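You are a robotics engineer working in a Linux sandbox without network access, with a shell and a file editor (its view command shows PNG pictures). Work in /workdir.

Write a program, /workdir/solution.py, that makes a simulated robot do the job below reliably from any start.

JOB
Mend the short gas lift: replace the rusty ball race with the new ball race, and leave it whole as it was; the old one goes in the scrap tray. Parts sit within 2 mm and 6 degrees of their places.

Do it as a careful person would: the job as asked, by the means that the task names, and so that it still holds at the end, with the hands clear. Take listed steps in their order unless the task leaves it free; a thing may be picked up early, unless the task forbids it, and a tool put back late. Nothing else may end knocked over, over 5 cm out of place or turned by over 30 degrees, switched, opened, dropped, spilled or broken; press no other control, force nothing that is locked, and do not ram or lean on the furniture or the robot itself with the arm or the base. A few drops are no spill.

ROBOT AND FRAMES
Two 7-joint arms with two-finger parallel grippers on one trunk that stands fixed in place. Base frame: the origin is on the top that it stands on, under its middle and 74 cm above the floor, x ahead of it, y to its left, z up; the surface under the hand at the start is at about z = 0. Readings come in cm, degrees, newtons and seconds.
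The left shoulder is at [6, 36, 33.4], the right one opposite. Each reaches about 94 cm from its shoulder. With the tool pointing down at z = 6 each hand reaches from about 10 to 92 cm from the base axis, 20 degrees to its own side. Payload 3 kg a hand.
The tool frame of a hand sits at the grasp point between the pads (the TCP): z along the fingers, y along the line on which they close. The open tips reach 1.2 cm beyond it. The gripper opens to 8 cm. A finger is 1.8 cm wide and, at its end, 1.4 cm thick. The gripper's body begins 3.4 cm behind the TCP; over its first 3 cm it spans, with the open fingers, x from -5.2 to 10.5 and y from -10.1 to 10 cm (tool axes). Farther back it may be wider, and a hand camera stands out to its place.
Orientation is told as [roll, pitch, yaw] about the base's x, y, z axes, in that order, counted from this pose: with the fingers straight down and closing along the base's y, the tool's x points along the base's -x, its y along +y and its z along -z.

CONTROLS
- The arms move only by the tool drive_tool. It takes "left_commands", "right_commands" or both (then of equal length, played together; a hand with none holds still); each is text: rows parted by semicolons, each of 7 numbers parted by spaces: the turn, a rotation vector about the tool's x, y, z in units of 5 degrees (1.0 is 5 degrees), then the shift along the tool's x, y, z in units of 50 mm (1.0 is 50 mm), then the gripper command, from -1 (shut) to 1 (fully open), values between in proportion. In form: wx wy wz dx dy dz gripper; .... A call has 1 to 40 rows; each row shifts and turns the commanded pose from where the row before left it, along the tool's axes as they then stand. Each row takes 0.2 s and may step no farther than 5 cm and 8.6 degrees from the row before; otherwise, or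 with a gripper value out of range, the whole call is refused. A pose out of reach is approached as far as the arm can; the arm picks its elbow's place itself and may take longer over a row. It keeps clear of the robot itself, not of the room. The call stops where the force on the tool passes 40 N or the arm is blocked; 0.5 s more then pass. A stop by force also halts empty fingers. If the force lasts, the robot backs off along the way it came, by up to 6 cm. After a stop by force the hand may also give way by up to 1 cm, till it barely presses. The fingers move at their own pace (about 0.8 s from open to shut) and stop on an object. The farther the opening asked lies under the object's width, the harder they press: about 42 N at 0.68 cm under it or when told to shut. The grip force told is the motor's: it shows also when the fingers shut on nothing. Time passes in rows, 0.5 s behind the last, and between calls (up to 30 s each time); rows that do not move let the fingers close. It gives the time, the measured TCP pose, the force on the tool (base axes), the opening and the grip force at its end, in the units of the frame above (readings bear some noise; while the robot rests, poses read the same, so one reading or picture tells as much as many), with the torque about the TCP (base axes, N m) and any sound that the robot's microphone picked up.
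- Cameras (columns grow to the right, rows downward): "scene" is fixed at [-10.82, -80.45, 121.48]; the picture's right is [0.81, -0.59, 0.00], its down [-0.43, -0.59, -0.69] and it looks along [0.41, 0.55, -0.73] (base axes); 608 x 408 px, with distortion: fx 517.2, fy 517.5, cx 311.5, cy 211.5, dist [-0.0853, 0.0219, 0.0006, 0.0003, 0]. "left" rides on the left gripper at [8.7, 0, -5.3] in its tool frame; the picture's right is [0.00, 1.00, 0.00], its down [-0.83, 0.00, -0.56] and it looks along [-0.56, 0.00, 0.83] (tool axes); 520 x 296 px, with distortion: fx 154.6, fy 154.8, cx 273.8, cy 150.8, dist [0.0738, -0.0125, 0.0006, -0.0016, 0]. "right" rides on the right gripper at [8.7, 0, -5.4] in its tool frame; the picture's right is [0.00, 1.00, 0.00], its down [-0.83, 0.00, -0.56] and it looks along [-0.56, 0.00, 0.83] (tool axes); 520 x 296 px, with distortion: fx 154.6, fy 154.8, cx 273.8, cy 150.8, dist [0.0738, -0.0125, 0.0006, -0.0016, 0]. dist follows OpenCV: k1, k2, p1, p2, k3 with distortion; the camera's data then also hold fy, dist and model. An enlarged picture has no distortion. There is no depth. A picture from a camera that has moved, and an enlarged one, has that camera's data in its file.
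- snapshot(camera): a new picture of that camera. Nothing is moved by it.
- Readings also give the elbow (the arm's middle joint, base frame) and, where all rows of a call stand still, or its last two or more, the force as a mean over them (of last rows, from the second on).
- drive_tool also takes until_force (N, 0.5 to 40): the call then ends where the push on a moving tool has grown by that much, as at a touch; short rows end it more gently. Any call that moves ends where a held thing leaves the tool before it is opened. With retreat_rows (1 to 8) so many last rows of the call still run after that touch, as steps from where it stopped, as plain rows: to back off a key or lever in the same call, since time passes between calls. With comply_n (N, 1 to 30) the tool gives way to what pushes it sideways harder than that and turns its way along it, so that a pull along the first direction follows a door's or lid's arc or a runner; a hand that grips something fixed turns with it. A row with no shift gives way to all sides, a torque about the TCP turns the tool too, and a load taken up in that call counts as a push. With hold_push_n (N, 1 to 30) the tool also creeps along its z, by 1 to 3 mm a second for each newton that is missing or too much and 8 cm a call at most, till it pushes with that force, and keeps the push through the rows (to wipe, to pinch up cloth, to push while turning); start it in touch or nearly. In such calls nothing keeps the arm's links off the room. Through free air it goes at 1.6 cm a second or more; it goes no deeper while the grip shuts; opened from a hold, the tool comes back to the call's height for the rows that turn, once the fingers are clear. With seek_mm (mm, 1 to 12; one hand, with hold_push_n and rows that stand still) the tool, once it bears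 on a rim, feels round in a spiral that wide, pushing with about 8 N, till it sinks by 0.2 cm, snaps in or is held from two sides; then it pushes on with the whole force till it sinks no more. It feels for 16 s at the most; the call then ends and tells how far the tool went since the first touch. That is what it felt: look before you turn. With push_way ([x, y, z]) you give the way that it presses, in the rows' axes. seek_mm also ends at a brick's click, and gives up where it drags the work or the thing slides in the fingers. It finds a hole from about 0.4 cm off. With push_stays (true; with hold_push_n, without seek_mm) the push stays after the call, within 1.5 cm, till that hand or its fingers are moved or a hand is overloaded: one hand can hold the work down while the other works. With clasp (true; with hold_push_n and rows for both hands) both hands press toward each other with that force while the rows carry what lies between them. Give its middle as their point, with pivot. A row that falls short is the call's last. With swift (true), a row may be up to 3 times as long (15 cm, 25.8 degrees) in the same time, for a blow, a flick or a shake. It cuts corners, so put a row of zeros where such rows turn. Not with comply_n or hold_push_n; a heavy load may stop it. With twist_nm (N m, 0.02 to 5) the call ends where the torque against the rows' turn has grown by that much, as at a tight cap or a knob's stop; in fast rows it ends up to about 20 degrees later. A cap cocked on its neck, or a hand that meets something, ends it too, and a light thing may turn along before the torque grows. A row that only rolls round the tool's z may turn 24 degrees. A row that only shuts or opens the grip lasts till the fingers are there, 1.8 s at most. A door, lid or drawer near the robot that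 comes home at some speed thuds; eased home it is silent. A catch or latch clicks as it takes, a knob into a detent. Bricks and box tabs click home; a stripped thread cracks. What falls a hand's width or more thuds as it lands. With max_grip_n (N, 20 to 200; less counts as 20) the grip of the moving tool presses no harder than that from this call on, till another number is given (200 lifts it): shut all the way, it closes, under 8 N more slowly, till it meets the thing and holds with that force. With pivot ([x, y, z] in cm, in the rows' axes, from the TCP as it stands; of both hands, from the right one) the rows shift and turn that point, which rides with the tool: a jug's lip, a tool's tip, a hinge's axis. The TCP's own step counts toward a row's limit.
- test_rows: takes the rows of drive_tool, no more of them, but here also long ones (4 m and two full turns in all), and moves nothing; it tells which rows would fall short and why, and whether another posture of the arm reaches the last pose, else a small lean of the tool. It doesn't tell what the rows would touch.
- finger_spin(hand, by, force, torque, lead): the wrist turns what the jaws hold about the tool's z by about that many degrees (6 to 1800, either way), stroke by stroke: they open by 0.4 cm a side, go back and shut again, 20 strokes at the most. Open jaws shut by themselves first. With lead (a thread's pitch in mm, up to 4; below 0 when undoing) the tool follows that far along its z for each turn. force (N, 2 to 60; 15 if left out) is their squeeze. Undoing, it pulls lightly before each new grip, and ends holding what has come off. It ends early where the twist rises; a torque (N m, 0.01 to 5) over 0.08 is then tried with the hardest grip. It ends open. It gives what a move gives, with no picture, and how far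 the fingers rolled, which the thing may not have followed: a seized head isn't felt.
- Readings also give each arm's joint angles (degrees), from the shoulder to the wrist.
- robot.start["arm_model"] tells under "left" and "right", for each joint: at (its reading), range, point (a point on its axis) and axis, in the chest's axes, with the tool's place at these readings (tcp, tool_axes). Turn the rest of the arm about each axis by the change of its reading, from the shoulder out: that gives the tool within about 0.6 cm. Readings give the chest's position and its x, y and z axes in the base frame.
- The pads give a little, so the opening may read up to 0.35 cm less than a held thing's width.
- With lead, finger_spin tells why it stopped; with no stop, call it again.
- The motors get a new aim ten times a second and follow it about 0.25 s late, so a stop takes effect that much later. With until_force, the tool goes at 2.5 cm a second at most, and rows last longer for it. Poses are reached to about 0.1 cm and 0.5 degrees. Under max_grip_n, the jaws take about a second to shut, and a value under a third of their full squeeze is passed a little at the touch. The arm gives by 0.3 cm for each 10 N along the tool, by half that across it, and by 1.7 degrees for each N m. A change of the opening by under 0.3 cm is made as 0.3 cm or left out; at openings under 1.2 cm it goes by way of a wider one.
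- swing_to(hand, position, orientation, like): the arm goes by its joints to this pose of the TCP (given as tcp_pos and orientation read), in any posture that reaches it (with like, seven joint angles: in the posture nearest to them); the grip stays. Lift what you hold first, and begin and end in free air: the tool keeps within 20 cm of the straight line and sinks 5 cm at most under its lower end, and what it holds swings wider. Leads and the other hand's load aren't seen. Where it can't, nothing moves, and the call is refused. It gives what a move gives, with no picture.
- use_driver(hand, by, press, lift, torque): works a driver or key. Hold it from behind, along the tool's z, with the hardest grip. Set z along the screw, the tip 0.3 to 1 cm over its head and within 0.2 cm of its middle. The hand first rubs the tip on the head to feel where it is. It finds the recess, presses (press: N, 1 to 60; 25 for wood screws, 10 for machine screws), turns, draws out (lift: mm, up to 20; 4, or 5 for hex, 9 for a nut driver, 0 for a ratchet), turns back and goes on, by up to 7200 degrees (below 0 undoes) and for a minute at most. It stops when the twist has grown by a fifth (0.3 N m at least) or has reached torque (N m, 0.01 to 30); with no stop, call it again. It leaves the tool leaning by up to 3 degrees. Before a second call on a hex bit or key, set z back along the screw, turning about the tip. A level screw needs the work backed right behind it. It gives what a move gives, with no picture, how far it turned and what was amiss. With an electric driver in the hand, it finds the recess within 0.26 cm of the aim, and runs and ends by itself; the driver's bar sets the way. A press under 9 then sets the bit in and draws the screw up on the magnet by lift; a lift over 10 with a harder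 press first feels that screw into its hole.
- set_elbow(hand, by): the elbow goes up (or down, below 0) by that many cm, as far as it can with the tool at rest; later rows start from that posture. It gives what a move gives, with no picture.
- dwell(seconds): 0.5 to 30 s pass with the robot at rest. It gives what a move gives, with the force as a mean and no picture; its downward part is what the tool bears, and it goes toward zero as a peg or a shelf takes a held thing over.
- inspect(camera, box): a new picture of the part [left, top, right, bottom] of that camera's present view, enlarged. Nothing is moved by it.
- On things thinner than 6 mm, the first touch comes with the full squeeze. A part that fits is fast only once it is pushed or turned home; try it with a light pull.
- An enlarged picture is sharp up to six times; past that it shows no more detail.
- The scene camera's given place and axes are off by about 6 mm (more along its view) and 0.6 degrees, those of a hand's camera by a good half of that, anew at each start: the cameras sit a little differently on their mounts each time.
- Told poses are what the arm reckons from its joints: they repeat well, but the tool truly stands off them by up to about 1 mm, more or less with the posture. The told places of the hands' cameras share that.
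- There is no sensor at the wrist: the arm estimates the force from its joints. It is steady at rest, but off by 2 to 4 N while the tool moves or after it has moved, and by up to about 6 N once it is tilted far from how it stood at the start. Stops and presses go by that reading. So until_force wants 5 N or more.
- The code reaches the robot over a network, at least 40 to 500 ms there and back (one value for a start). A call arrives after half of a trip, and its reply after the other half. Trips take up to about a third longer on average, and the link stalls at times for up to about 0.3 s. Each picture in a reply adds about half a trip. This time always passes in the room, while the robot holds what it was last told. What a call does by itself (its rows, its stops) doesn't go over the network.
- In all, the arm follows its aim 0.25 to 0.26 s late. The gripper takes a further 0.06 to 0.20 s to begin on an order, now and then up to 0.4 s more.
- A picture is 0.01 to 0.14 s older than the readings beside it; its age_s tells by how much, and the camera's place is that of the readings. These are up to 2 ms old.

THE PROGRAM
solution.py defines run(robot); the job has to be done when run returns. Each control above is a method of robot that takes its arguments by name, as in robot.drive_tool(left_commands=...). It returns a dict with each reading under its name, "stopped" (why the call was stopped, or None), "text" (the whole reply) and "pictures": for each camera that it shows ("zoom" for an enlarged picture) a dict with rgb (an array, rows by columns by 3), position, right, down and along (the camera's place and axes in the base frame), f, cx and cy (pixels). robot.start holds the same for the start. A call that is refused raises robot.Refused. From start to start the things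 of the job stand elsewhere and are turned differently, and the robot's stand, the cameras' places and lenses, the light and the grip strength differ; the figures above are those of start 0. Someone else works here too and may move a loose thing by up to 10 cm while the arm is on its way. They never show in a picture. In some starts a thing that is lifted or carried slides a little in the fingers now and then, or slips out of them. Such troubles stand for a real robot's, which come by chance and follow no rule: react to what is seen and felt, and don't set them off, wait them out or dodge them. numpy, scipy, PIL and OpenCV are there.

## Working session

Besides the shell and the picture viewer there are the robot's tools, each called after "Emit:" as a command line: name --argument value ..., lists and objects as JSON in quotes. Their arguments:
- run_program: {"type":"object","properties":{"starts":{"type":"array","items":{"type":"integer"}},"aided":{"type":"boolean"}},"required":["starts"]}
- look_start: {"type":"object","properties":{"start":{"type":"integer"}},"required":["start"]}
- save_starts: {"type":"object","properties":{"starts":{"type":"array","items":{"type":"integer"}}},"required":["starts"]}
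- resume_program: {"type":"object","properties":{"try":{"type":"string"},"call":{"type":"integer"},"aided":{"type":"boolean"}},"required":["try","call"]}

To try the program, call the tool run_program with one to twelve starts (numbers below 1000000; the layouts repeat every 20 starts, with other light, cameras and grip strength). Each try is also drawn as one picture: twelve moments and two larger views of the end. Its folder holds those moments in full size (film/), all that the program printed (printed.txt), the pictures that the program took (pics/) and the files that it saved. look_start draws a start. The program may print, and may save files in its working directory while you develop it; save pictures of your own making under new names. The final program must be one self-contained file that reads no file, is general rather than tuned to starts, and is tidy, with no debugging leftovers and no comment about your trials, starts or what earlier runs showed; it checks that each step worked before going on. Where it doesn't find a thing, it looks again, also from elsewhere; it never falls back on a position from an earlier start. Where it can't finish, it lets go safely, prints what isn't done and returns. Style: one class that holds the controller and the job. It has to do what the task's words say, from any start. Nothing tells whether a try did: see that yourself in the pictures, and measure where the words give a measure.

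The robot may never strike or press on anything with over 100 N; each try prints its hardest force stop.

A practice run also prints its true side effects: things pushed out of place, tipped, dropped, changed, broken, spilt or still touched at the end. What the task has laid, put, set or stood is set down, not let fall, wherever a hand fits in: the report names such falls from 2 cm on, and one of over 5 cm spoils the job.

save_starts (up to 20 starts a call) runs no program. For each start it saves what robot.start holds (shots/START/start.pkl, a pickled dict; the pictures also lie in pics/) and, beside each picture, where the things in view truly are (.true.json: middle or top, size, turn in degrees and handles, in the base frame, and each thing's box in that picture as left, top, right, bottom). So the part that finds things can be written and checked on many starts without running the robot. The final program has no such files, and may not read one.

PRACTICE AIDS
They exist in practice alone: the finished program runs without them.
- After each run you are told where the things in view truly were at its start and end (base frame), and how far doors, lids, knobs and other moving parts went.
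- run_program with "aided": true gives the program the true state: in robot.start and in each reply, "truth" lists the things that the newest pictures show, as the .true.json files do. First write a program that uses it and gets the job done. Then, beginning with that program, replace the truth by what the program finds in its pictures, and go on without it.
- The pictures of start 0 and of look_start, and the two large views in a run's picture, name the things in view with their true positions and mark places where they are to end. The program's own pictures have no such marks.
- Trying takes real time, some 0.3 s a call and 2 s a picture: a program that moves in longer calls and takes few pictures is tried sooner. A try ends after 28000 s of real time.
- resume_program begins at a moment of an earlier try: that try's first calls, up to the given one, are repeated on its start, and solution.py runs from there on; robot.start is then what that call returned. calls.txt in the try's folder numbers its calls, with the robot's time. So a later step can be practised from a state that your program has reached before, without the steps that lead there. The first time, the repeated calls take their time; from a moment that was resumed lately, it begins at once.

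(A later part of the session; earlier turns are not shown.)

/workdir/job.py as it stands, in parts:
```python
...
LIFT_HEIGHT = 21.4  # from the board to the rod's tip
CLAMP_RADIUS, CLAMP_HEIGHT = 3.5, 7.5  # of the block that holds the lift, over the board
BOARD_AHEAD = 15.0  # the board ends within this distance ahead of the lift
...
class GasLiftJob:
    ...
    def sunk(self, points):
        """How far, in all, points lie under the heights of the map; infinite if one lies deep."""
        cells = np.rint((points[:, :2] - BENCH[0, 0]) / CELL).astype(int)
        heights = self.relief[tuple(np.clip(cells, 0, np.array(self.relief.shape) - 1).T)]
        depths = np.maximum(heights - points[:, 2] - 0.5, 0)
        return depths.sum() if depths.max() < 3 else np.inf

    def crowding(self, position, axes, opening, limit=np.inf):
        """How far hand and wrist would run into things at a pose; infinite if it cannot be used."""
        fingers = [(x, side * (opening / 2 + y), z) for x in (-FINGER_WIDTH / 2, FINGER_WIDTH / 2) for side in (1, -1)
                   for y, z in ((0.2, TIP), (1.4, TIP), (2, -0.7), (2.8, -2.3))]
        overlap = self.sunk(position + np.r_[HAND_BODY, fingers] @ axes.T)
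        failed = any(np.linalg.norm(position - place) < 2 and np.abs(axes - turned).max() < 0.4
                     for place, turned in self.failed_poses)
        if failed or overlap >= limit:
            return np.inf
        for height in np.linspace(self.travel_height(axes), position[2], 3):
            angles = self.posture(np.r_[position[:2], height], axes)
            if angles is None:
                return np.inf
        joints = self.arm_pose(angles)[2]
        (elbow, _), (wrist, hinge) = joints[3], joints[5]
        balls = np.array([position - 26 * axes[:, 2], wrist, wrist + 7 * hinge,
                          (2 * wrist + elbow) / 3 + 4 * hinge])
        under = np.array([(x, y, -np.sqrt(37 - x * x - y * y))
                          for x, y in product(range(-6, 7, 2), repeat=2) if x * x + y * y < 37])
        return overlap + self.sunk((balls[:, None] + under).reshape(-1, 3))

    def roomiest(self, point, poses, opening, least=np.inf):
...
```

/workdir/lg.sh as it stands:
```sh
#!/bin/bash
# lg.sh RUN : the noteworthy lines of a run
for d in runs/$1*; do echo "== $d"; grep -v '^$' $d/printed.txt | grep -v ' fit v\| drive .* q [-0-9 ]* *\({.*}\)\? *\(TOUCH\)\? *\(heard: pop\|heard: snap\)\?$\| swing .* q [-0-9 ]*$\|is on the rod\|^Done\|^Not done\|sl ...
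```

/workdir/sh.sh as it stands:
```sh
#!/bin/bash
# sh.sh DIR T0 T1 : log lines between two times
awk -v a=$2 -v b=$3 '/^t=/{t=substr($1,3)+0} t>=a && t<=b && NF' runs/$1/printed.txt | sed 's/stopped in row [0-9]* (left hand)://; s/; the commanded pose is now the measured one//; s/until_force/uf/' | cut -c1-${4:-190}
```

```bash
cd /workdir && ./lg.sh 041 | grep -v "heard: thud\(, thud\)*$\|SWEEP\|ROOM None\| scan " | sed "s/array(//g; s/  */ /g" | cut -c1-150
```

```text
== runs/041_start260
t=220.1 FORCED DROP new ball race [28.27, -15.8, 26.75]
t=446.3 FORCED DROP retaining cap [30.03, -16.42, 26.78]
t=460.5 FREE retaining cap
t=460.5 ROOM ('0.18', 'x', [-0.61, 0.61, -0.5 ]), 'reach', [ 0.13, -0.13, 0.94])) at [ 30.3 -16.5 2.9]
t=488.7 FREE retaining cap
t=488.7 ROOM ('0.94', 'x', [-0.22, 0.84, -0.5 ]), 'reach', [ 0.05, -0.17, 0.94])) at [ 30.3 -16.5 2.6]
t=543.7 #355 drive [26.22, -2.15, 32.26] [0.2, -25.1, -30.1] F [0.7, 0.5, 0.8] w 3.35 q -53 51 125 150 -68 65 82 the arm was blocked (upper arm on som
t=545.6 #356 drive [26.15, -3.34, 32.88] [0.5, -25.0, -30.3] F [0.8, 1.2, 0.7] w 3.35 q -50 49 125 148 -67 66 82 the arm was blocked (upper arm on som
== runs/041_start261
t=209.0 FORCED DROP rusty ball race [32.57, -18.5, 26.59]
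t=257.2 ROOM ('0.97', 'x', [-0.87, 0.5 , 0. ]), 'reach', [0. , 0. , 0.38])) at [35.4 0.4 1.1]
t=320.0 FORCED DROP new ball race [29.15, -17.22, 26.69]
t=339.8 FREE new ball race
t=569.4 FORCED DROP nylon washer [31.1, -17.05, 26.53]
t=588.4 FREE nylon washer
t=739.6 FORCED DROP end washer [29.14, -14.28, 26.66]
t=754.1 FREE end washer
t=789.8 FREE end washer
t=835.1 REFUSED swing_to [ 27. -24. 26.5] [0. 0. 0.] it found no way there; nothing moved
t=835.1 REFUSED swing_to [ 27. -24. 26.5] [0. 0. 0.] it found no way there; nothing moved
Stopping, as the end washer was not found.
== runs/041_start262
t=249.1 FORCED DROP upper thrust washer [30.78, -17.35, 26.5]
t=264.9 FREE upper thrust washer
t=293.1 FREE upper thrust washer
Stopping, as the hand cannot get to the upper thrust washer.
== runs/041_start263
t=171.0 FORCED DROP rusty ball race [32.63, -16.73, 26.63]
t=199.0 FREE rusty ball race
t=340.0 FORCED DROP new ball race [27.24, -14.3, 26.64]
t=596.3 FORCED DROP retaining cap [30.26, -16.46, 26.71]
t=610.4 FREE retaining cap
t=610.4 ROOM ('0.20', 'x', [-0.61, 0.61, -0.5 ]), 'reach', [ 0.13, -0.13, 0.94])) at [ 30.6 -16.3 2.9]
t=638.1 FREE retaining cap
t=638.1 ROOM ('0.33', 'x', [-0.22, 0.84, -0.5 ]), 'reach', [ 0.05, -0.17, 0.94])) at [ 30.6 -16.4 2.7]
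t=692.6 #433 drive [26.21, -2.05, 31.69] [0.1, -24.9, -30.1] F [-0.1, 1.1, -0.6] w 3.36 q -52 51 124 150 -69 65 82 the arm was blocked (upper arm on s
t=694.4 #434 drive [26.19, -3.25, 32.4] [0.5, -25.0, -30.3] F [-0.3, 1.2, 1.1] w 3.36 q -50 49 124 148 -68 65 82 the arm was blocked (upper arm on som
t=726.7 FORCED DROP retaining cap [30.27, -16.07, 26.67]
Stopping, as the lift could not be put together.
== runs/041_start265
t=201.5 FORCED DROP rusty ball race [32.92, -10.64, 26.58]
t=315.4 FORCED DROP new ball race [28.77, -11.72, 26.64]
t=334.6 FREE new ball race
t=334.6 ROOM ('0.08', 'x', [ 0.56, -0.32, 0.77]), 'reach', [-0.3 , 0.17, 1.24])) at [ 28.7 -11.8 2.5]
t=427.1 FORCED DROP new ball race [30.22, -10.78, 26.53]
== runs/041_start267
t=117.0 #87 drive [41.08, 21.4, 13.08] [0.1, 0.2, -0.1] F [0.5, -1.4, 0.0] w 3.07 q 22 -4 0 160 0 24 22 the held thing left the tool
t=190.7 ROLL
t=224.8 ROLL
t=764.3 FORCED DROP nylon washer [30.62, -10.25, 26.58]
t=802.2 FORCED DROP nylon washer [31.26, -14.37, 26.49]
Stopping, as the nylon washer was not found.
== runs/041_start268
t=191.1 FORCED DROP rusty ball race [31.41, -19.22, 26.65]
Stopping, as the rusty ball race was not found.
== runs/041_start274
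t=85.3 #67 drive [31.03, 15.94, 2.15] [0.0, 0.1, -0.1] F [0.5, -0.2, 0.2] w 3.27 q 38 16 0 166 -2 -2 40 {'until_force': 6} the force on the tool passe
t=164.6 FORCED DROP rusty ball race [32.42, -9.13, 26.68]
t=189.9 FREE rusty ball race
t=221.2 ROOM ('1.17', 'x', [-0., 1., 0.]), 'reach', [0. , 0. , 0.98])) at [32. -4.2 1.8]
t=255.9 ROOM ('1.01', 'x', [-1., 0., 0.]), 'reach', [0. , 0. , 0.38])) at [33.3 4.4 1.1]
t=300.5 FORCED DROP new ball race [28.71, -6.73, 26.72]
t=315.9 FREE new ball race
t=513.3 FORCED DROP nylon washer [31.83, -6.83, 26.56]
t=528.1 FREE nylon washer
t=577.1 #370 drive [30.94, 15.23, 2.45] [-0.1, -24.8, -104.8] F [-0.6, -1.1, 1.1] w 0.0 q 49 15 -9 157 99 25 -161 {'until_force': 6} the held thing le
t=657.7 FORCED DROP nylon washer [33.32, -7.55, 26.57]
t=671.9 ROOM ('1.08', 'x', [0.26, 0.97, 0. ]), 'reach', [0. , 0. , 1.08])) at [33. -3.7 1. ]
t=706.4 FREE nylon washer
t=706.4 ROOM ('0.83', 'x', [-0. , 0.87, -0.5 ]), 'reach', [ 0. , -0.18, 1.37])) at [33.1 -3.8 0.9]
```

```bash
cd /workdir && ./sh.sh 041_start274 70 92 230; echo; ./sh.sh 041_start263 726 830 150 | cut -c1-150
```

```text
t=71.7 #58 drive [32.01, -12.06, 22.12] [-0.1, 0.1, -0.1] F [0.1, -0.2, 1.7] w 4.56 q 55 8 7 126 -1 46 62 {'uf': 8} 
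t=72.8 #59 drive [32.04, -12.06, 21.72] [-0.1, 0.1, -0.1] F [-1.0, -0.6, 1.8] w 4.56 q 55 8 7 126 -1 45 62 {'uf': 8} 
t=74.3 #60 drive [32.04, -12.05, 21.73] [-0.1, 0.1, -0.1] F [-0.9, -0.6, 1.8] w 3.27 q 55 8 7 126 -1 45 62  
t=75.5 #61 drive [31.97, -12.02, 23.91] [-0.1, 0.1, -0.1] F [0.8, 0.2, -0.3] w 3.27 q 55 6 7 126 -1 48 62  
t=76.5 #62 drive [32.03, -12.04, 26.52] [-0.1, 0.1, -0.1] F [-0.1, -1.6, 0.9] w 3.27 q 54 4 7 124 -1 52 62  
t=76.5   fit v020 outer tube [ 32.02 -12.01  15.48]  merit 1.48 met 0.84 ERR [ 0.02 -0.01 -0.02] tilt 0
t=78.9 #65 swing [31.0, 16.04, 26.46] [0.0, 0.1, 0.0] F [0.7, -0.6, 1.1] w 3.27 q 38 -37 1 164 1 53 38  
t=82.5 #66 drive [30.99, 16.01, 3.99] [-0.1, 0.0, 0.0] F [0.0, -0.8, 0.9] w 3.27 q 37 11 1 168 -2 1 40  
t=85.3 #67 drive [31.03, 15.94, 2.15] [0.0, 0.1, -0.1] F [0.5, -0.2, 0.2] w 3.27 q 38 16 0 166 -2 -2 40 {'uf': 6}  the force on the tool passed its limit at 41 N (the readings are from after the stop); the commande
t=86.3 #68 drive [31.03, 15.94, 2.15] [0.0, 0.1, -0.1] F [0.8, -0.6, 0.8] w 4.37 q 38 16 0 166 -2 -2 40  
t=87.9 #69 drive [30.98, 16.0, 6.69] [0.0, 0.0, -0.1] F [0.2, 0.4, -0.2] w 4.37 q 36 4 2 169 -1 7 39  
t=87.9   fit v022 nylon washer [31.   15.95  1.01]  merit 1.65 met 0.91 ERR [-0.   -0.05 -0.09] tilt 0
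t=89.5 #71 drive [31.0, 16.0, 8.72] [0.0, 0.1, -0.1] F [0.0, -0.8, 0.3] w 4.37 q 36 -2 3 170 1 12 38  
t=91.3 #72 drive [30.93, 16.04, 26.52] [0.0, 0.0, -0.1] F [0.7, -0.3, 1.6] w 4.37 q 36 -37 3 164 2 53 37  

t=726.7 #454 drive [30.27, -16.07, 26.67] [0.1, -0.1, -0.1] F [-0.6, 1.3, 0.5] w 3.22 q 63 8 2 118 -1 54 65   heard: thud
t=726.7 FORCED DROP retaining cap [30.27, -16.07, 26.67]
t=727.9 #455 drive [30.27, -16.07, 26.67] [0.1, -0.1, -0.1] F [-0.6, 1.3, 0.5] w 0.0 q 63 8 2 118 -1 54 65  
t=728.7 #456 drive [30.27, -16.07, 26.67] [0.1, -0.1, -0.1] F [-0.6, 1.3, 0.5] w 0.0 q 63 8 2 118 -1 54 65  
The retaining cap has slipped out of the fingers.
t=728.7 SWEEP
t=729.7 #457 drive [30.27, -16.07, 26.67] [0.1, -0.1, -0.1] F [-0.6, 1.3, 0.5] w 1.4 q 63 8 2 118 -1 54 65  
t=730.9 #458 swing [31.96, -21.97, 26.48] [0.2, 0.0, -0.1] F [0.1, 0.2, -0.3] w 1.4 q 63 19 3 104 -1 58 67  
t=731.7 #459 drive [32.04, -22.01, 26.53] [0.1, -0.1, -0.1] F [-0.5, 0.0, 0.7] w 1.4 q 63 19 3 104 -1 58 67  
t=734.5 #460 drive [31.98, -21.97, 22.37] [0.1, 0.0, -0.1] F [-0.3, -0.6, 2.0] w 1.4 q 63 22 3 106 -2 53 67 {'uf': 8} TOUCH
t=735.7 #461 drive [31.97, -21.96, 24.41] [0.1, -0.1, -0.1] F [-0.6, -0.5, -0.6] w 1.4 q 63 20 4 105 -2 55 67  
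t=736.5 #462 drive [31.96, -21.96, 26.54] [0.1, -0.1, -0.1] F [-1.3, -0.3, -1.4] w 1.4 q 63 18 4 104 -2 58 67  
t=736.5   fit v116 outer tube [ 32.02 -21.97  15.49]  merit 1.12 met 0.76 ERR [ 0.02 -0.07 -0.01] tilt 0
t=736.5   fit v116 end washer [ 31.99 -22.01  21.  ]  merit 1.32 met 0.88 ERR [-0.01 -0.01 -0.  ] tilt 0
t=738.2 #464 swing [30.31, -16.07, 26.53] [0.0, -0.1, -0.1] F [-1.6, -1.2, -0.4] w 1.4 q 61 9 4 118 -1 54 66  
t=738.2   nofit v117 retaining cap score 0.00 met -1.00
t=738.2   nofit v117 retaining cap score 0.00 met -1.00
t=739.3 #466 swing [28.23, -16.08, 26.47] [0.1, -0.1, -0.1] F [0.8, 0.1, 0.5] w 1.4 q 62 7 5 120 -1 53 68  
t=739.3   scan v118 retaining cap 0.57 [ 30.7 -12.    1.7] [0. 0. 1.] 0.0s
t=739.3   fit v119 retaining cap [ 30.86 -11.94   1.54]  merit 1.57 met 0.91 ERR [ 0.16  0.06 -0.16] tilt 180
t=740.8 #469 swing [30.91, -11.94, 26.55] [0.0, -0.1, -0.1] F [0.1, -1.3, 0.3] w 1.4 q 59 3 3 125 0 52 63  
t=742.2 #471 drive [30.87, -11.98, 26.53] [0.1, -0.1, -0.1] F [0.1, -1.4, 0.2] w 3.61 q 59 3 3 125 0 52 63  
t=743.4 #472 drive [30.86, -11.93, 28.49] [0.1, -0.1, -0.1] F [0.0, 0.3, -1.6] w 3.61 q 59 2 3 124 0 55 63  
t=744.6 #473 drive [30.89, -11.87, 36.61] [0.1, -0.1, -0.1] F [0.2, -1.0, -1.8] w 3.61 q 58 -3 4 117 0 66 62  
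t=746.5 #474 swing [30.89, -11.89, 36.56] [0.1, 0.0, -44.9] F [-0.2, -1.4, -1.4] w 3.61 q 58 -3 4 117 0 66 18  
t=757.2 #475 drive [30.83, -11.91, 11.25] [0.1, 0.0, -45.0] F [0.1, -0.9, 0.8] w 3.61 q 60 19 2 129 -2 31 19 {'uf': 10} 
t=757.2   fit v121 retaining cap [ 30.81 -12.02   1.68]  merit 1.61 met 0.99 ERR [ 0.11 -0.02 -0.02] tilt 180
t=760.4 #477 drive [30.87, -12.01, 5.6] [0.1, 0.0, -45.0] F [-1.0, -1.0, 1.1] w 3.61 q 60 27 2 128 -2 25 19 {'uf': 10} 
t=760.4   fit v122 retaining cap [ 30.82 -12.02   1.72]  merit 1.47 met 0.87 ERR [ 0.12 -0.02  0.02] tilt 180
t=761.7 #479 drive [30.86, -12.01, 5.63] [0.1, 0.0, -45.0] F [-1.0, -1.0, 1.0] w 3.61 q 60 27 2 128 -2 25 19  
t=763.5 #480 drive [30.86, -11.99, 2.83] [0.1, 0.0, -45.0] F [0.7, -0.4, -0.1] w 3.61 q 61 31 2 127 -3 22 20 {'uf': 8} 
t=764.7 #481 drive [30.87, -11.99, 2.44] [0.1, 0.0, -45.0] F [-0.2, -0.6, 0.6] w 3.61 q 61 32 2 127 -3 21 20 {'uf': 8} 
t=765.6 #482 drive [30.87, -11.99, 2.44] [0.1, 0.0, -45.0] F [-0.2, -0.6, 0.6] w 2.27 q 61 32 2 127 -3 21 20  
t=766.9 #483 drive [30.87, -12.02, 4.39] [0.1, 0.0, -45.0] F [-0.3, -0.3, -1.3] w 2.27 q 60 29 2 128 -3 23 20  
t=769.6 #484 drive [30.84, -11.97, 36.81] [0.1, 0.0, -45.0] F [0.1, -1.0, -0.5] w 2.27 q 57 -3 5 116 0 66 18  
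t=771.6 #485 swing [31.99, -21.96, 36.75] [-0.1, 0.0, -0.1] F [0.7, -0.8, 0.9] w 2.27 q 64 14 2 95 0 71 66  
t=771.6   fit v123 retaining cap [ 31.94 -21.97  35.97] [0.002 0.028 1.   ] merit 1.28 met 0.52 ERR [0.14 0.03 0.07] tilt 180
t=775.9 #487 drive [32.01, -22.04, 24.75] [0.0, 0.0, -0.2] F [0.9, 0.1, 2.4] w 2.27 q 64 20 2 105 -1 56 66  
t=777.6 #488 drive [32.01, -22.01, 23.78] [0.0, 0.1, -0.2] F [1.2, 0.0, 2.9] w 2.27 q 64 20 2 105 -1 54 66 {'uf': 6} TOUCH
t=778.8 #489 drive [32.02, -22.03, 23.78] [0.0, 0.1, -0.2] F [0.6, -0.7, 2.5] w 2.27 q 64 20 2 105 -1 54 66 {'uf': 9} TOUCH
t=780.2 #490 drive [32.03, -22.05, 23.78] [0.0, 0.1, -0.2] F [1.2, -0.6, 1.2] w 2.27 q 64 20 2 105 -1 54 66 {'uf': 12} TOUCH
t=781.7 #491 drive [32.02, -22.05, 23.78] [-0.3, -0.1, -0.2] F [1.2, -1.1, 0.6] w 2.27 q 64 20 3 105 -1 54 66 {'uf': 15} TOUCH
t=782.9 #492 drive [31.97, -22.02, 25.81] [-0.2, -0.1, -0.2] F [-0.5, -0.9, -2.0] w 2.27 q 63 19 3 104 -1 56 66  
t=783.7 #493 drive [31.98, -21.98, 26.68] [-0.3, -0.1, -0.2] F [0.0, -0.4, -1.4] w 2.27 q 63 18 3 104 -1 58 66  
t=783.7   fit v124 retaining cap [ 31.96 -21.97  25.89] [-0.009  0.025  1.   ] merit 1.25 met 0.68 ERR [ 0.06  0.03 -0.01] tilt 180
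t=785.3 #495 drive [31.99, -22.0, 24.63] [-0.2, -0.1, -0.2] F [-1.3, -0.7, 0.2] w 2.27 q 63 20 3 105 -1 55 66  
t=787.0 #496 drive [32.0, -22.02, 23.8] [-0.3, -0.1, -0.2] F [0.9, -1.1, 1.6] w 2.27 q 63 20 3 106 -1 54 66 {'uf': 6} TOUCH
t=788.2 #497 drive [32.0, -22.03, 23.8] [-0.3, -0.1, -0.2] F [0.3, -1.1, 1.6] w 2.27 q 63 20 3 105 -1 54 66 {'uf': 9} TOUCH
t=789.6 #498 drive [32.01, -22.06, 23.8] [-0.3, -0.1, -0.2] F [0.3, -0.7, 1.1] w 2.27 q 63 20 3 105 -1 54 67 {'uf': 12} TOUCH
t=791.0 #499 drive [32.01, -22.06, 23.8] [0.0, 0.1, -0.2] F [-1.2, -1.2, 1.3] w 2.27 q 63 20 3 105 -1 55 66 {'uf': 15} TOUCH
t=792.2 #500 drive [31.97, -22.04, 25.78] [0.0, 0.1, -0.2] F [1.3, -0.4, -1.3] w 2.27 q 63 19 3 104 -1 57 66  
t=793.0 #501 drive [31.97, -22.02, 26.67] [0.0, 0.1, -0.2] F [-0.1, 0.3, -1.7] w 2.27 q 63 19 4 104 -1 58 66  
t=793.0   fit v125 retaining cap [ 31.97 -21.99  25.9 ] [-0.007  0.014  1.   ] merit 1.23 met 0.63 ERR [0.07 0.01 0.  ] tilt 180
t=794.7 #503 drive [31.96, -22.03, 24.64] [0.0, 0.1, -0.2] F [1.1, -0.6, 1.1] w 2.27 q 63 20 4 105 -1 56 67  
t=796.3 #504 drive [31.98, -22.04, 23.81] [0.0, 0.1, -0.2] F [-0.3, -0.9, 1.5] w 2.27 q 63 20 4 105 -1 54 67 {'uf': 6} TOUCH
t=797.6 #505 drive [31.99, -22.06, 23.81] [0.0, 0.1, -0.2] F [-0.9, -0.8, 2.5] w 2.27 q 62 20 4 105 -2 55 67 {'uf': 9} TOUCH
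t=799.0 #506 drive [32.0, -22.08, 23.81] [0.0, 0.1, -0.2] F [-0.8, -0.8, 0.2] w 2.27 q 62 21 4 105 -2 55 67 {'uf': 12} TOUCH
t=800.6 #507 drive [31.99, -22.08, 23.81] [-0.3, -0.1, -0.1] F [-1.5, -1.2, 0.3] w 2.27 q 62 20 4 105 -2 54 67 {'uf': 15} TOUCH
t=801.8 #508 drive [31.98, -22.01, 25.75] [0.1, 0.2, -0.1] F [-0.8, -0.6, -1.0] w 2.27 q 62 19 4 104 -1 57 67  
t=802.6 #509 drive [31.95, -22.01, 26.73] [0.1, 0.2, -0.1] F [0.9, 0.5, -2.7] w 2.27 q 62 18 4 103 -1 58 67  
t=804.9 #511 swing [25.97, -2.01, 26.73] [0.1, -0.1, -0.1] F [-0.2, -1.0, 0.3] w 2.27 q 62 -15 0 146 0 50 62  
t=808.3 #512 drive [25.99, -1.96, 4.29] [0.0, -0.1, -0.1] F [0.2, -0.9, 1.6] w 2.27 q 61 18 1 149 -2 12 64  
t=811.1 #513 drive [26.03, -1.99, 2.45] [0.1, -0.1, -0.1] F [0.7, -0.2, 0.5] w 2.27 q 61 22 1 148 -3 10 64 {'uf': 6} TOUCH
t=812.1 #514 drive [26.04, -1.99, 2.43] [0.1, -0.1, -0.1] F [0.9, -0.6, 0.8] w 3.36 q 61 22 1 148 -3 10 64  
t=813.7 #515 drive [25.97, -2.02, 6.9] [0.0, -0.1, -0.1] F [-0.4, 0.3, -1.8] w 3.36 q 60 14 2 150 -2 16 64  
t=813.7   fit v127 retaining cap [25.95 -1.95  1.74]  merit 1.60 met 0.93 ERR [0.05 0.05 0.04] tilt 180
t=815.3 #517 drive [25.96, -2.0, 8.91] [0.1, -0.1, -0.1] F [-0.3, -0.6, -0.6] w 3.36 q 60 10 2 151 -2 19 63  
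t=817.0 #518 drive [25.95, -1.94, 26.58] [0.0, -0.1, -0.1] F [-0.6, -1.1, -0.9] w 3.36 q 58 -15 4 146 1 49 61  
t=819.0 #519 swing [32.01, -22.04, 26.54] [0.0, 0.2, -0.1] F [0.4, 0.2, 0.8] w 3.36 q 64 19 2 104 0 58 66  
t=819.0   fit v128 outer tube [ 32.01 -21.98  15.48]  merit 1.16 met 0.78 ERR [ 0.01  0.02 -0.02] tilt 0
t=819.0   fit v128 end washer [ 31.97 -22.02  20.98]  merit 1.29 met 0.87 ERR [-0.03 -0.02 -0.02] tilt 0
t=821.5 #521 swing [25.97, -1.88, 26.49] [0.0, -0.2, -0.1] F [0.6, -1.8, 1.1] w 3.36 q 61 -15 2 146 0 49 62  
t=821.5   fit v129 retaining cap [26.09 -1.95  1.53]  merit 1.71 met 1.00 ERR [ 0.19  0.05 -0.17] tilt 180
t=823.3 #524 drive [25.97, -1.91, 26.48] [0.2, -0.1, -0.1] F [0.6, -1.9, 1.0] w 3.67 q 61 -15 2 146 0 49 62  
t=830.0 #525 drive [26.03, -1.94, 11.25] [0.2, -0.1, -0.1] F [-0.5, 0.2, 0.8] w 3.67 q 59 6 3 151 -1 23 63 {'uf': 10} 
t=830.0   fit v131 retaining cap [26.   -1.97  1.72]  merit 1.60 met 0.94 ERR [0.1  0.03 0.02] tilt 180
```

```bash
cd /workdir && (./sh.sh 041_start260 468 483; echo; ./sh.sh 041_start260 515 548; echo; ./sh.sh 041_start262 272 286; echo;  ./sh.sh 041_start261 764 784;  ./sh.sh 041_start261 798 822) | sed 's/  */ /g' | cut -c1-150
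```

```text
t=476.0 #323 drive [30.37, -16.69, 12.76] [0.0, -29.9, -45.0] F [2.1, -0.1, 0.9] w 3.2 q 71 22 -12 129 -74 3 89 {'uf': 10} 
t=476.0 fit v085 retaining cap [ 30.02 -16.59 3.27] merit 1.81 met 0.10 ERR [ 0.12 -0.09 -0.03] tilt 0
t=479.3 #325 drive [30.12, -16.69, 7.46] [0.1, -29.9, -45.0] F [3.0, 0.5, 0.7] w 3.2 q 77 31 -19 122 -95 -1 113 {'uf': 10} 
t=479.3 fit v086 retaining cap [ 29.98 -16.52 3.25] merit 1.75 met 0.99 ERR [ 0.08 -0.02 -0.05] tilt 0
t=480.7 #327 drive [30.12, -16.68, 7.47] [0.1, -29.9, -45.0] F [3.0, 0.4, 0.7] w 3.2 q 77 31 -19 122 -95 -1 113 
t=481.8 #328 drive [30.1, -16.73, 7.1] [0.0, -29.9, -45.0] F [-0.4, 2.0, 1.7] w 3.2 q 77 32 -18 121 -96 -1 115 {'uf': 8} TOUCH
t=483.0 #329 drive [30.09, -16.57, 9.1] [0.0, -29.9, -45.0] F [2.0, 1.2, 0.9] w 3.2 q 76 28 -18 124 -88 0 105 

t=515.7 #347 drive [30.01, -16.72, 5.84] [0.0, -29.9, -74.9] F [2.6, 0.0, 0.7] w 2.25 q 40 38 32 132 40 -19 -55 
t=518.5 #348 drive [30.02, -16.66, 36.71] [0.0, -29.9, -74.9] F [0.5, 1.1, 0.4] w 2.25 q 65 -8 0 133 11 26 -18 
t=520.9 #349 swing [26.22, -2.16, 36.68] [0.1, -25.0, -30.1] F [2.0, 0.0, -0.2] w 2.25 q 66 -32 -1 151 -22 42 50 
t=534.3 #350 drive [26.24, -2.17, 4.54] [0.1, -25.0, -30.1] F [2.2, -0.5, 0.1] w 2.25 q -9 41 62 147 -114 43 118 {'uf': 10} 
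t=537.3 #351 drive [26.29, -2.14, 2.51] [0.2, -25.0, -30.1] F [0.5, 0.6, 1.9] w 2.25 q -9 47 60 146 -118 47 119 {'uf': 6} TOUCH
t=538.4 #352 drive [26.29, -2.15, 2.5] [0.2, -25.0, -30.1] F [0.5, 0.6, 1.9] w 3.35 q -9 47 60 146 -118 47 119 
t=540.0 #353 drive [26.27, -2.16, 6.99] [0.2, -25.0, -30.1] F [-0.2, 1.7, 1.3] w 3.35 q -17 44 70 150 -111 48 113 
t=541.1 #354 drive [26.25, -2.18, 8.97] [0.1, -25.0, -30.1] F [1.7, -0.5, 0.6] w 3.35 q -20 42 75 151 -107 46 111 
t=543.7 #355 drive [26.22, -2.15, 32.26] [0.2, -25.1, -30.1] F [0.7, 0.5, 0.8] w 3.35 q -53 51 125 150 -68 65 82 the arm was blocked (upper arm on som
t=545.6 #356 drive [26.15, -3.34, 32.88] [0.5, -25.0, -30.3] F [0.8, 1.2, 0.7] w 3.35 q -50 49 125 148 -67 66 82 the arm was blocked (upper arm on som
t=546.9 #357 drive [26.14, -3.33, 34.88] [0.4, -25.1, -30.3] F [0.7, 1.6, -1.1] w 3.35 q -51 50 127 146 -65 68 80 
t=547.7 #358 drive [26.13, -3.31, 36.55] [0.4, -25.0, -30.3] F [1.8, 1.2, -0.2] w 3.35 q -51 50 129 145 -64 70 79 

t=281.5 #199 drive [31.03, -17.45, 12.98] [-0.2, -29.9, -75.1] F [-1.6, -0.3, 0.8] w 3.3 q 49 24 22 133 43 -7 -52 {'uf': 10} 
t=281.5 fit v054 upper thrust washer [ 30.92 -17.36 2.64] merit 1.63 met 0.96 ERR [ 0.12 0.04 -0.06] tilt 0
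t=285.3 #201 drive [30.99, -17.61, 7.17] [-0.3, -30.0, -75.1] F [-1.2, 0.3, 0.0] w 3.3 q 42 35 29 130 39 -15 -54 {'uf': 10} TOUCH

t=773.1 #414 drive [29.0, -13.81, 11.05] [0.0, 0.1, -60.0] F [0.3, -0.9, 0.3] w 3.6 q 63 21 2 128 -1 32 6 {'uf': 10} 
t=773.1 fit v103 end washer [ 29.14 -14.35 1.1 ] merit 1.71 met 0.41 ERR [ 0.04 -0.05 -0. ] tilt 0
t=777.3 #416 drive [28.89, -13.93, 4.79] [0.0, 0.1, -60.0] F [-0.7, -1.4, 0.6] w 3.6 q 63 29 2 126 -2 25 7 {'uf': 10} 
t=777.3 fit v104 end washer [ 29.13 -14.34 1.14] merit 1.63 met 0.97 ERR [ 0.03 -0.04 0.04] tilt 0
t=779.3 #418 drive [28.89, -13.93, 4.81] [0.0, 0.1, -60.0] F [-0.9, -1.4, 0.8] w 3.6 q 63 29 2 126 -2 25 7 
t=780.9 #419 drive [28.86, -13.91, 3.75] [0.0, 0.1, -60.0] F [-0.4, -1.7, 0.6] w 3.6 q 63 31 2 126 -2 24 7 {'uf': 8} TOUCH
t=782.4 #420 drive [28.86, -13.9, 5.77] [0.0, 0.1, -59.9] F [1.1, -1.2, -0.4] w 3.6 q 63 28 2 126 -2 26 7 
t=798.0 #429 swing [29.42, -13.75, 36.42] [-0.1, 0.1, -105.0] F [0.4, -0.9, 0.4] w 3.6 q 55 -1 10 115 0 66 -40 
t=809.0 #430 drive [29.5, -13.73, 11.08] [-0.1, 0.1, -104.9] F [3.5, -0.4, 0.0] w 3.6 q 55 21 10 127 -7 32 -36 {'uf': 10} 
t=809.0 fit v107 end washer [ 29.08 -14.43 1.13] merit 1.74 met 0.22 ERR [-0.02 -0.13 0.03] tilt 0
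t=813.2 #432 drive [29.23, -14.0, 4.85] [-0.1, 0.1, -104.9] F [0.4, -0.8, 0.0] w 3.6 q 58 30 7 126 -8 25 -34 {'uf': 10} 
t=813.2 fit v108 end washer [ 29.1 -14.37 1.12] merit 1.46 met 0.94 ERR [ 0. -0.07 0.02] tilt 0
t=815.1 #434 drive [29.25, -13.9, 4.86] [-0.1, 0.1, -104.9] F [0.6, -1.3, -1.0] w 3.6 q 58 30 7 126 -8 25 -34 
t=817.1 #435 drive [29.28, -13.89, 2.17] [-0.1, 0.1, -104.9] F [0.2, -1.1, 0.6] w 3.6 q 58 33 6 124 -9 23 -34 {'uf': 8} 
t=818.8 #436 drive [29.28, -13.89, 2.15] [-0.1, 0.1, -104.9] F [-0.3, -1.0, -0.1] w 3.6 q 58 33 6 125 -9 22 -34 {'uf': 8} TOUCH
t=820.1 #437 drive [29.28, -13.89, 2.15] [-0.1, 0.1, -104.9] F [-0.5, -1.1, -0.2] w 2.57 q 58 33 6 125 -9 23 -34 
t=821.6 #438 drive [29.23, -13.84, 4.19] [-0.1, 0.1, -104.9] F [-0.7, -0.9, -0.6] w 2.57 q 57 30 7 126 -8 25 -34 
```

```bash
cd /workdir && (./sh.sh 041_start261 821 870 | grep -v nofit) | sed 's/  */ /g' | cut -c1-150 | head -40
```

```text
t=821.6 #438 drive [29.23, -13.84, 4.19] [-0.1, 0.1, -104.9] F [-0.7, -0.9, -0.6] w 2.57 q 57 30 7 126 -8 25 -34 
t=824.8 #439 drive [29.22, -13.82, 36.61] [-0.1, 0.1, -104.9] F [-0.5, -0.6, -1.0] w 0.0 q 52 -1 13 114 0 66 -40 the held thing left the tool heard: t
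t=825.8 #440 drive [29.22, -13.83, 36.61] [-0.1, 0.1, -104.9] F [-0.6, -0.5, -1.0] w 0.0 q 52 -1 13 114 0 67 -40 
The end washer has slipped out of the fingers.
t=829.3 #441 swing [29.24, -13.79, 36.46] [0.1, -0.1, -0.1] F [-0.4, -2.0, -0.2] w 0.0 q 50 -1 15 115 0 66 65 
t=831.5 #443 swing [27.17, -13.84, 26.39] [0.1, 0.0, -0.2] F [-0.9, -0.7, 1.3] w 0.0 q 64 3 3 125 0 52 67 
t=831.5 scan v110 end washer 0.24 [ 40.5 -21.4 1.1] [0. 0. 1.] 0.2s
t=835.1 #446 swing [25.99, -5.97, 26.44] [-0.1, -0.1, -0.1] F [0.5, -1.0, 0.8] w 0.0 q 62 -9 3 140 0 49 64 
t=835.1 scan v112 end washer 0.32 [ 33.3 -15.6 1.1] [0. 0. 1.] 0.2s
t=835.1 fit v113 end washer [ 33.06 -15.42 1.91] [-0.573 -0.485 0.66 ] merit 1.03 met 0.21 ERR [ 0.36 0.18 -0.29] tilt 119
t=835.1 REFUSED swing_to [ 27. -24. 26.5] [0. 0. 0.] it found no way there; nothing moved
t=835.1 REFUSED swing_to [ 27. -24. 26.5] [0. 0. 0.] it found no way there; nothing moved
t=840.5 #449 swing [44.06, -22.01, 26.48] [-0.1, 0.0, -0.1] F [1.3, -0.9, 0.3] w 0.0 q 56 29 1 88 0 63 57 
t=840.5 scan v114 end washer 0.16 [ 38.1 -10.2 1.1] [0. 0. 1.] 0.1s
t=845.0 #452 swing [43.96, -1.95, 26.46] [-0.2, -0.1, -0.1] F [-0.9, -0.6, -0.4] w 0.0 q 47 3 -2 126 0 51 45 
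t=845.0 scan v116 end washer 0.2 [ 38.7 -10.3 1.1] [0. 0. 1.] 0.1s
t=849.4 #455 swing [28.01, 11.98, 26.45] [0.0, -0.2, 0.0] F [0.0, -0.3, 0.5] w 0.0 q 48 -36 -1 163 -1 52 48 
t=849.4 scan v118 end washer 0.22 [39.7 7.8 1.1] [0. 0. 1.] 0.1s
t=853.0 #458 swing [44.02, 16.05, 26.51] [0.0, 0.0, 0.0] F [-1.6, -0.4, -0.7] w 0.0 q 28 -15 -1 146 0 49 28 
t=853.0 scan v120 end washer 0.24 [39.8 8.2 1.1] [0. 0. 1.] 0.1s
t=856.9 #461 swing [57.99, 11.99, 26.46] [0.1, 0.0, -0.1] F [-0.3, 0.9, 1.3] w 0.0 q 26 8 -2 118 0 53 25 
t=856.9 scan v122 end washer 0.0 [48.1 -8. 1.1] [0. 0. 1.] 0.1s
t=859.9 #463 swing [39.97, 37.96, 26.49] [0.0, -0.2, 0.0] F [0.2, -0.1, -1.8] w 0.0 q -3 -33 0 161 0 52 -3 
t=859.9 scan v123 end washer 0.0 [30. 18.1 1.1] [0. 0. 1.] 0.0s
t=862.5 #465 swing [60.05, 37.99, 26.42] [0.1, 0.0, 0.0] F [-0.4, -0.1, 0.2] w 0.0 q -3 3 0 125 0 52 -2 
t=862.5 scan v124 end washer 0.0 [50.1 18.1 1.1] [0. 0. 1.] 0.0s
Stopping, as the end washer was not found.
Not done: put the lift together with the new race.
Not done: press the cap home.
Not done: check that the rusty race is still in the tray.
t=866.1 #467 drive [59.94, 38.01, 43.96] [0.1, -0.2, 0.0] F [0.0, -0.2, 0.3] w 0.0 q -2 -4 0 108 0 76 -2 
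```

```bash
cd /workdir && grep -h -B1 "REFUSED" runs/03[3-9]*/printed.txt runs/04*/printed.txt | sed 's/  */ /g' | cut -c1-140 | awk '!s[$0]++' | head -30; grep -h "swing \[2[67]\.[0-9]*, -2[34]\." runs/03[3-9]*/printed.txt runs/04*/printed.txt | sed 's/  */ /g' | cut -c1-120 | head
```

```text
t=307.4 scan v071 end washer 0.0 [ 47.9 -10.1 1.1] [0. 0. 1.] 0.1s
t=307.4 REFUSED swing_to [ 44. -22. 26.5] [0. 0. 0.] it found no way there; nothing moved
--
t=273.4 nofit v055 upper thrust washer score 0.18 met 0.13
t=273.4 REFUSED swing_to [ 27. -24. 26.4] [0. 0. 0.] it found no way there; nothing moved
t=835.1 fit v113 end washer [ 33.06 -15.42 1.91] [-0.573 -0.485 0.66 ] merit 1.03 met 0.21 ERR [ 0.36 0.18 -0.29] tilt 119
t=835.1 REFUSED swing_to [ 27. -24. 26.5] [0. 0. 0.] it found no way there; nothing moved
t=259.3 #207 swing [26.99, -23.99, 26.45] [0.2, -0.1, -0.1] F [-1.0, 1.1, 0.2] w 6.19 q 69 19 2 104 -1 58 71 
t=304.5 #244 swing [27.07, -23.95, 26.48] [0.0, -0.1, 0.1] F [0.3, -0.4, -0.5] w 4.56 q 69 19 2 104 -1 58 71 
t=212.6 #157 swing [27.09, -23.96, 26.33] [0.0, 0.1, -0.1] F [0.3, 0.3, 0.1] w 0.0 q 69 19 1 104 0 58 71 
t=494.9 #270 swing [26.98, -24.04, 26.5] [0.0, -0.1, -0.2] F [-1.4, 1.5, 0.1] w 1.4 q 69 19 2 104 -1 58 71 
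t=820.2 #469 swing [26.97, -24.06, 26.51] [0.0, 0.1, -0.1] F [1.1, -0.8, -1.0] w 1.41 q 68 19 2 104 -1 58 71 
t=247.0 #157 swing [27.03, -23.91, 26.46] [0.0, 0.1, 0.1] F [1.3, -0.9, -0.4] w 0.0 q 69 18 2 104 -1 58 71 
```

```bash
cd /workdir && for f in runs/03[3-9]*/printed.txt runs/04*/printed.txt; do grep -v "fit v\|^$" $f | grep -B3 "held thing left" | grep -v "^--" | awk -v n=${f:5:12} '{print n, $0}' ; done | grep -B3 "held thing left" | grep -v "^--" | sed 's/  */ /g; s/q [-0-9 ]*//; s/until_force/uf/; s/the held thing left the tool/LEFT/' | grep -v "^03[56]" | cut -c1-135 | tail -84
```

```text
033_start103 t=51.4 #41 drive [32.09, -22.02, 24.15] [0.0, 0.0, 0.0] F [-0.2, -0.8, -1.7] w 2.66 
033_start103 t=52.4 #42 drive [32.06, -22.01, 26.52] [0.0, 0.0, 0.0] F [0.8, -0.4, -1.3] w 2.66 
033_start103 t=55.6 #45 swing [22.51, 2.01, 26.5] [0.0, 0.0, 0.0] F [-0.8, -0.5, -1.0] w 2.66 
033_start103 t=57.5 #46 drive [22.51, 2.01, 15.28] [0.1, 0.1, 0.0] F [0.7, 0.4, 0.1] w 0.0 stopped in row 8 (left hand): LEFT; the comm
033_start104 t=73.0 #59 drive [32.07, -21.94, 21.73] [-0.1, 0.0, 0.1] F [-0.7, 1.4, -0.7] w 3.28 
033_start104 t=74.2 #60 drive [32.09, -21.96, 23.91] [-0.1, 0.0, 0.1] F [-0.7, 0.4, -1.2] w 3.28 
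033_start104 t=75.1 #61 drive [32.05, -21.93, 26.54] [-0.1, 0.0, 0.1] F [-0.9, 0.5, -1.2] w 3.28 
033_start104 t=76.9 #64 swing [30.98, -15.48, 27.15] [-0.5, -0.3, 0.1] F [-0.4, 1.3, 0.3] w 0.0 stopped (left hand): LEFT; the commande
034_start208 t=204.4 #124 drive [43.9, 6.1, 3.23] [0.0, 0.2, -31.6] F [-0.7, 0.7, 2.7] w 4.91 
034_start208 t=206.6 #125 drive [43.87, 6.1, 5.23] [0.0, 0.2, -31.6] F [0.7, -1.8, -1.4] w 4.78 
034_start208 t=210.2 #126 drive [43.94, 6.08, 44.34] [0.0, 0.2, -31.6] F [-0.1, -1.0, -2.8] w 4.78 
034_start208 t=212.6 #127 swing [55.85, 9.01, 44.44] [0.1, 0.0, 29.1] F [1.2, 1.5, 1.5] w 0.0 stopped (left hand): LEFT; the commanded 
037_start253 t=65.4 #39 drive [32.03, -22.02, 22.39] [0.1, -0.1, 0.1] F [-1.0, 0.3, 1.1] w 4.03 {'uf': 8} 
037_start253 t=67.0 #40 drive [32.04, -22.03, 22.03] [0.1, -0.1, 0.1] F [-1.4, 0.1, -0.3] w 4.03 {'uf': 8} 
037_start253 t=68.6 #41 drive [32.04, -22.01, 22.05] [0.1, -0.1, 0.1] F [-0.4, 1.2, -0.3] w 2.66 
037_start253 t=70.2 #42 drive [32.01, -22.04, 24.16] [0.1, -0.1, 0.1] F [-2.6, 1.9, -0.9] w 0.0 stopped in row 3 (left hand): LEFT; the
037_start253 t=85.2 #52 drive [32.0, -22.01, 24.12] [0.1, -0.1, 0.1] F [-0.2, 1.5, -1.7] w 2.66 
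037_start253 t=86.6 #53 drive [31.99, -21.98, 26.52] [0.1, -0.1, 0.1] F [-1.0, 1.3, -1.0] w 2.66 
037_start253 t=91.2 #56 swing [22.5, 2.0, 26.48] [-0.1, -0.2, 0.1] F [-2.1, -1.5, 0.5] w 2.66 
037_start253 t=92.6 #57 drive [22.47, 1.97, 22.92] [-0.1, -0.2, 0.1] F [-3.1, 1.5, -0.3] w 0.0 stopped in row 3 (left hand): LEFT; the 
039_start250 t=389.2 #212 drive [41.58, 21.59, 8.98] [0.1, -0.1, -0.1] F [-1.0, -0.3, 2.0] w 6.15 {'uf': 8} 
039_start250 t=391.2 #213 drive [41.56, 21.58, 8.98] [0.1, -0.1, -0.1] F [-1.3, -0.5, 2.0] w 4.8 
039_start250 t=392.7 #214 drive [41.57, 21.58, 10.99] [0.1, 0.0, -0.1] F [-1.8, 0.3, -2.3] w 4.8 
039_start250 t=394.4 #215 drive [41.52, 21.54, 23.85] [0.2, 0.0, -0.2] F [0.4, 0.9, -0.3] w 1.53 stopped in row 5 (left hand): LEFT; th
039_start250 t=583.0 #292 drive [42.68, -11.82, 9.81] [0.2, 0.0, 0.1] F [-0.3, 0.2, 0.9] w 6.28 {'uf': 8} 
039_start250 t=585.1 #293 drive [42.7, -11.83, 9.84] [0.2, 0.0, 0.1] F [0.0, -0.2, 0.9] w 4.8 
039_start250 t=586.7 #294 drive [42.65, -11.83, 11.89] [0.2, 0.0, 0.1] F [-0.2, 1.6, -1.9] w 4.8 
039_start250 t=588.3 #295 drive [42.64, -11.73, 21.34] [0.0, 0.0, 0.1] F [-1.5, -0.1, 1.0] w 3.8 stopped in row 4 (left hand): LEFT; th
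039_start254 t=251.8 #189 drive [39.99, 23.87, 9.05] [0.1, 0.1, -0.1] F [-0.2, 0.1, 3.7] w 6.16 {'uf': 8} 
039_start254 t=253.3 #190 drive [39.99, 23.88, 9.06] [0.0, 0.1, -0.1] F [-0.1, 0.5, 3.8] w 4.8 
039_start254 t=254.5 #191 drive [39.97, 23.86, 11.08] [0.0, 0.1, -0.1] F [1.2, 1.5, -2.2] w 4.8 
039_start254 t=256.9 #192 drive [39.99, 23.93, 34.39] [0.0, 0.0, -0.1] F [1.5, 1.7, 4.0] w 1.99 stopped in row 8 (left hand): LEFT; the
039_start256 t=25.0 #23 drive [32.12, -21.99, 24.79] [-0.1, 0.0, 0.1] F [0.2, 0.5, 2.0] w 2.31 heard: pop
039_start256 t=26.0 #24 drive [32.13, -21.94, 26.71] [-0.1, 0.0, 0.1] F [-0.5, 0.6, 2.1] w 2.31 
039_start256 t=28.8 #27 swing [25.47, -2.48, 26.66] [0.0, 0.0, 0.1] F [-0.2, 1.9, 3.2] w 2.31 
039_start256 t=31.6 #28 drive [25.5, -2.54, 8.81] [-0.1, 0.0, 0.0] F [-1.6, 0.5, 2.9] w 0.0 stopped in row 12 (left hand): LEFT; the co
039_start256 t=107.8 #82 swing [32.1, -22.04, 34.37] [0.3, 0.0, 0.2] F [-0.9, 0.7, 0.2] w 4.79 
039_start256 t=110.3 #84 swing [41.45, 16.52, 34.36] [0.0, 0.1, -0.1] F [0.1, 0.3, 0.2] w 4.79 
039_start256 t=113.7 #85 drive [41.5, 16.46, 13.14] [0.0, 0.0, -0.1] F [-0.6, -0.1, 1.5] w 4.79 
039_start256 t=114.2 #86 drive [41.54, 16.49, 13.05] [0.0, 0.0, -0.2] F [0.4, -0.2, 2.1] w 2.55 {'uf': 6} stopped in row 1 (left hand):
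041_start261 t=818.8 #436 drive [29.28, -13.89, 2.15] [-0.1, 0.1, -104.9] F [-0.3, -1.0, -0.1] w 3.6 {'uf': 8} TOUCH
041_start261 t=820.1 #437 drive [29.28, -13.89, 2.15] [-0.1, 0.1, -104.9] F [-0.5, -1.1, -0.2] w 2.57 
041_start261 t=821.6 #438 drive [29.23, -13.84, 4.19] [-0.1, 0.1, -104.9] F [-0.7, -0.9, -0.6] w 2.57 
041_start261 t=824.8 #439 drive [29.22, -13.82, 36.61] [-0.1, 0.1, -104.9] F [-0.5, -0.6, -1.0] w 0.0 stopped in row 11 (left hand): LE
041_start267 t=109.6 #82 drive [31.86, -16.96, 37.9] [0.1, -0.2, 0.0] F [2.4, -1.3, -3.5] w 4.8 
041_start267 t=110.8 #84 swing [31.89, -17.08, 34.4] [0.1, -0.2, 0.0] F [1.0, -1.4, -2.1] w 4.8 
041_start267 t=113.7 #86 swing [41.02, 21.43, 34.39] [0.1, 0.0, -0.1] F [0.6, -2.0, -1.8] w 4.8 
041_start267 t=117.0 #87 drive [41.08, 21.4, 13.08] [0.1, 0.2, -0.1] F [0.5, -1.4, 0.0] w 3.07 stopped in row 14 (left hand): LEFT; the
041_start267 t=162.7 #112 drive [34.76, 26.34, 4.87] [-19.8, -1.4, -36.3] F [1.5, -0.8, -3.0] w 4.83 
041_start267 t=166.0 #113 drive [34.9, 26.32, 44.24] [-20.1, -1.6, -36.5] F [1.2, -1.2, -1.4] w 4.83 
041_start267 t=169.8 #114 swing [46.01, 19.95, 44.34] [-0.2, 0.1, -179.9] F [-0.9, -0.6, -1.8] w 4.8 
041_start267 t=171.5 #115 drive [45.98, 19.94, 35.16] [-0.2, 0.0, -179.9] F [0.5, -2.7, 0.1] w 1.66 stopped in row 6 (left hand): LEFT;
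041_start267 t=361.4 #200 drive [49.86, 24.99, 3.04] [-0.1, 44.7, 60.5] F [1.1, 1.1, 0.2] w 4.7 
041_start267 t=362.7 #201 drive [49.82, 24.97, 5.1] [-0.1, 44.5, 60.5] F [2.5, 0.7, -1.8] w 4.7 
041_start267 t=366.1 #202 drive [49.79, 25.02, 44.52] [-0.2, 44.7, 60.6] F [1.3, 0.6, -2.5] w 4.7 
041_start267 t=368.1 #203 swing [47.61, 23.69, 44.2] [-0.5, 31.6, 20.4] F [0.7, -0.8, -0.9] w 0.0 stopped (left hand): LEFT; the comman
041_start274 t=559.1 #367 drive [31.71, -7.11, 36.63] [0.1, -30.0, -90.0] F [0.4, -1.4, -0.2] w 3.08 
041_start274 t=560.7 #368 swing [30.94, 15.22, 36.54] [0.0, -24.8, -104.8] F [0.7, -0.9, -0.7] w 3.08 
041_start274 t=574.1 #369 drive [30.9, 15.18, 4.31] [-0.1, -24.9, -104.8] F [0.1, -0.6, 0.9] w 3.08 {'uf': 10} 
041_start274 t=577.1 #370 drive [30.94, 15.23, 2.45] [-0.1, -24.8, -104.8] F [-0.6, -1.1, 1.1] w 0.0 {'uf': 6} stopped in row 13 (left 
```

```bash
cd /workdir && python - <<'E'
s=open('job.py').read()
def rep(a,b,n=1):
    global s
    assert s.count(a)==n,(s.count(a),a)
    s=s.replace(a,b)
rep("CLAMP_RADIUS, CLAMP_HEIGHT = 3.5, 7.5","CLAMP_RADIUS, CLAMP_HEIGHT = 3.5, 6.1")
rep('''        return overlap + self.sunk((balls[:, None] + under).reshape(-1, 3))
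''','''        straight_wrist = angles[5] < (2 if abs(angles[4]) < 10 else 15)  # awkward, and feels force badly
        return overlap + self.sunk((balls[:, None] + under).reshape(-1, 3)) + straight_wrist
''')
open('job.py','w').write(s)
E
timeout 570 python t22.py; cat job.py dbg.py > solution.py
```

```text
 -9.0    20    20    20    20      U     U     U     U     U     U     U
 -7.5    40    40    40    40     0     0     0      U     U     U     U
 -5.5    50    40    40    40    50    50    50    20     0      U     U
 -4.2    50    50    40    50    60    60    60    50    20      U     U
 -2.5    50*   50*   50    60      .     .     .  -30    50     0      U
  0.0    50*   50*   60*     X     .     .     .   60*  -30     0      U
  2.5    50*   50*   50*     X     .     .     .  -30   -30     0      U
  4.2    60*  -30*   40   -30   -35   -42*  -35   -30    20      U     U
  5.5    40*   40*  -20   -20   -30   -30   -30    20     0      U     U
  7.5    40*   20*   40*   40*   40*   40*    0*     U     U     U     U
  9.0    40*   40*   40*   40*   40*   40*    0      U     U     U     U

 -9.0    20    20    20      U     U     U     U     U     U     U     U
 -7.5    20    20    20      U     U     U     U     U     U     U     U
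 -5.5    20    40    40      U  -20   -20   -20      U     U     U     U
 -4.2    20    50    40    40    50    50    50    20     0      U     U
 -2.5    50*   50*   40    50      .     .     .  -30    40      U     U
  0.0    50*   50*   60*     X     .     .     .  -30   -30      U     U
  2.5    50*   40*   50*     X     .     .     .  -30   -20      U     U
  4.2    40*  -30*   20   -30   -35   -42*  -30    20     0      U     U
  5.5    40*   40*   20    20   -20   -20   -20      U     U     U     U
  7.5    40*   20*   20*   40*   40*   40*    0*     U     U     U     U
  9.0    40*   40*   40*   40*   40*   40*    0      U     U     U     U
```

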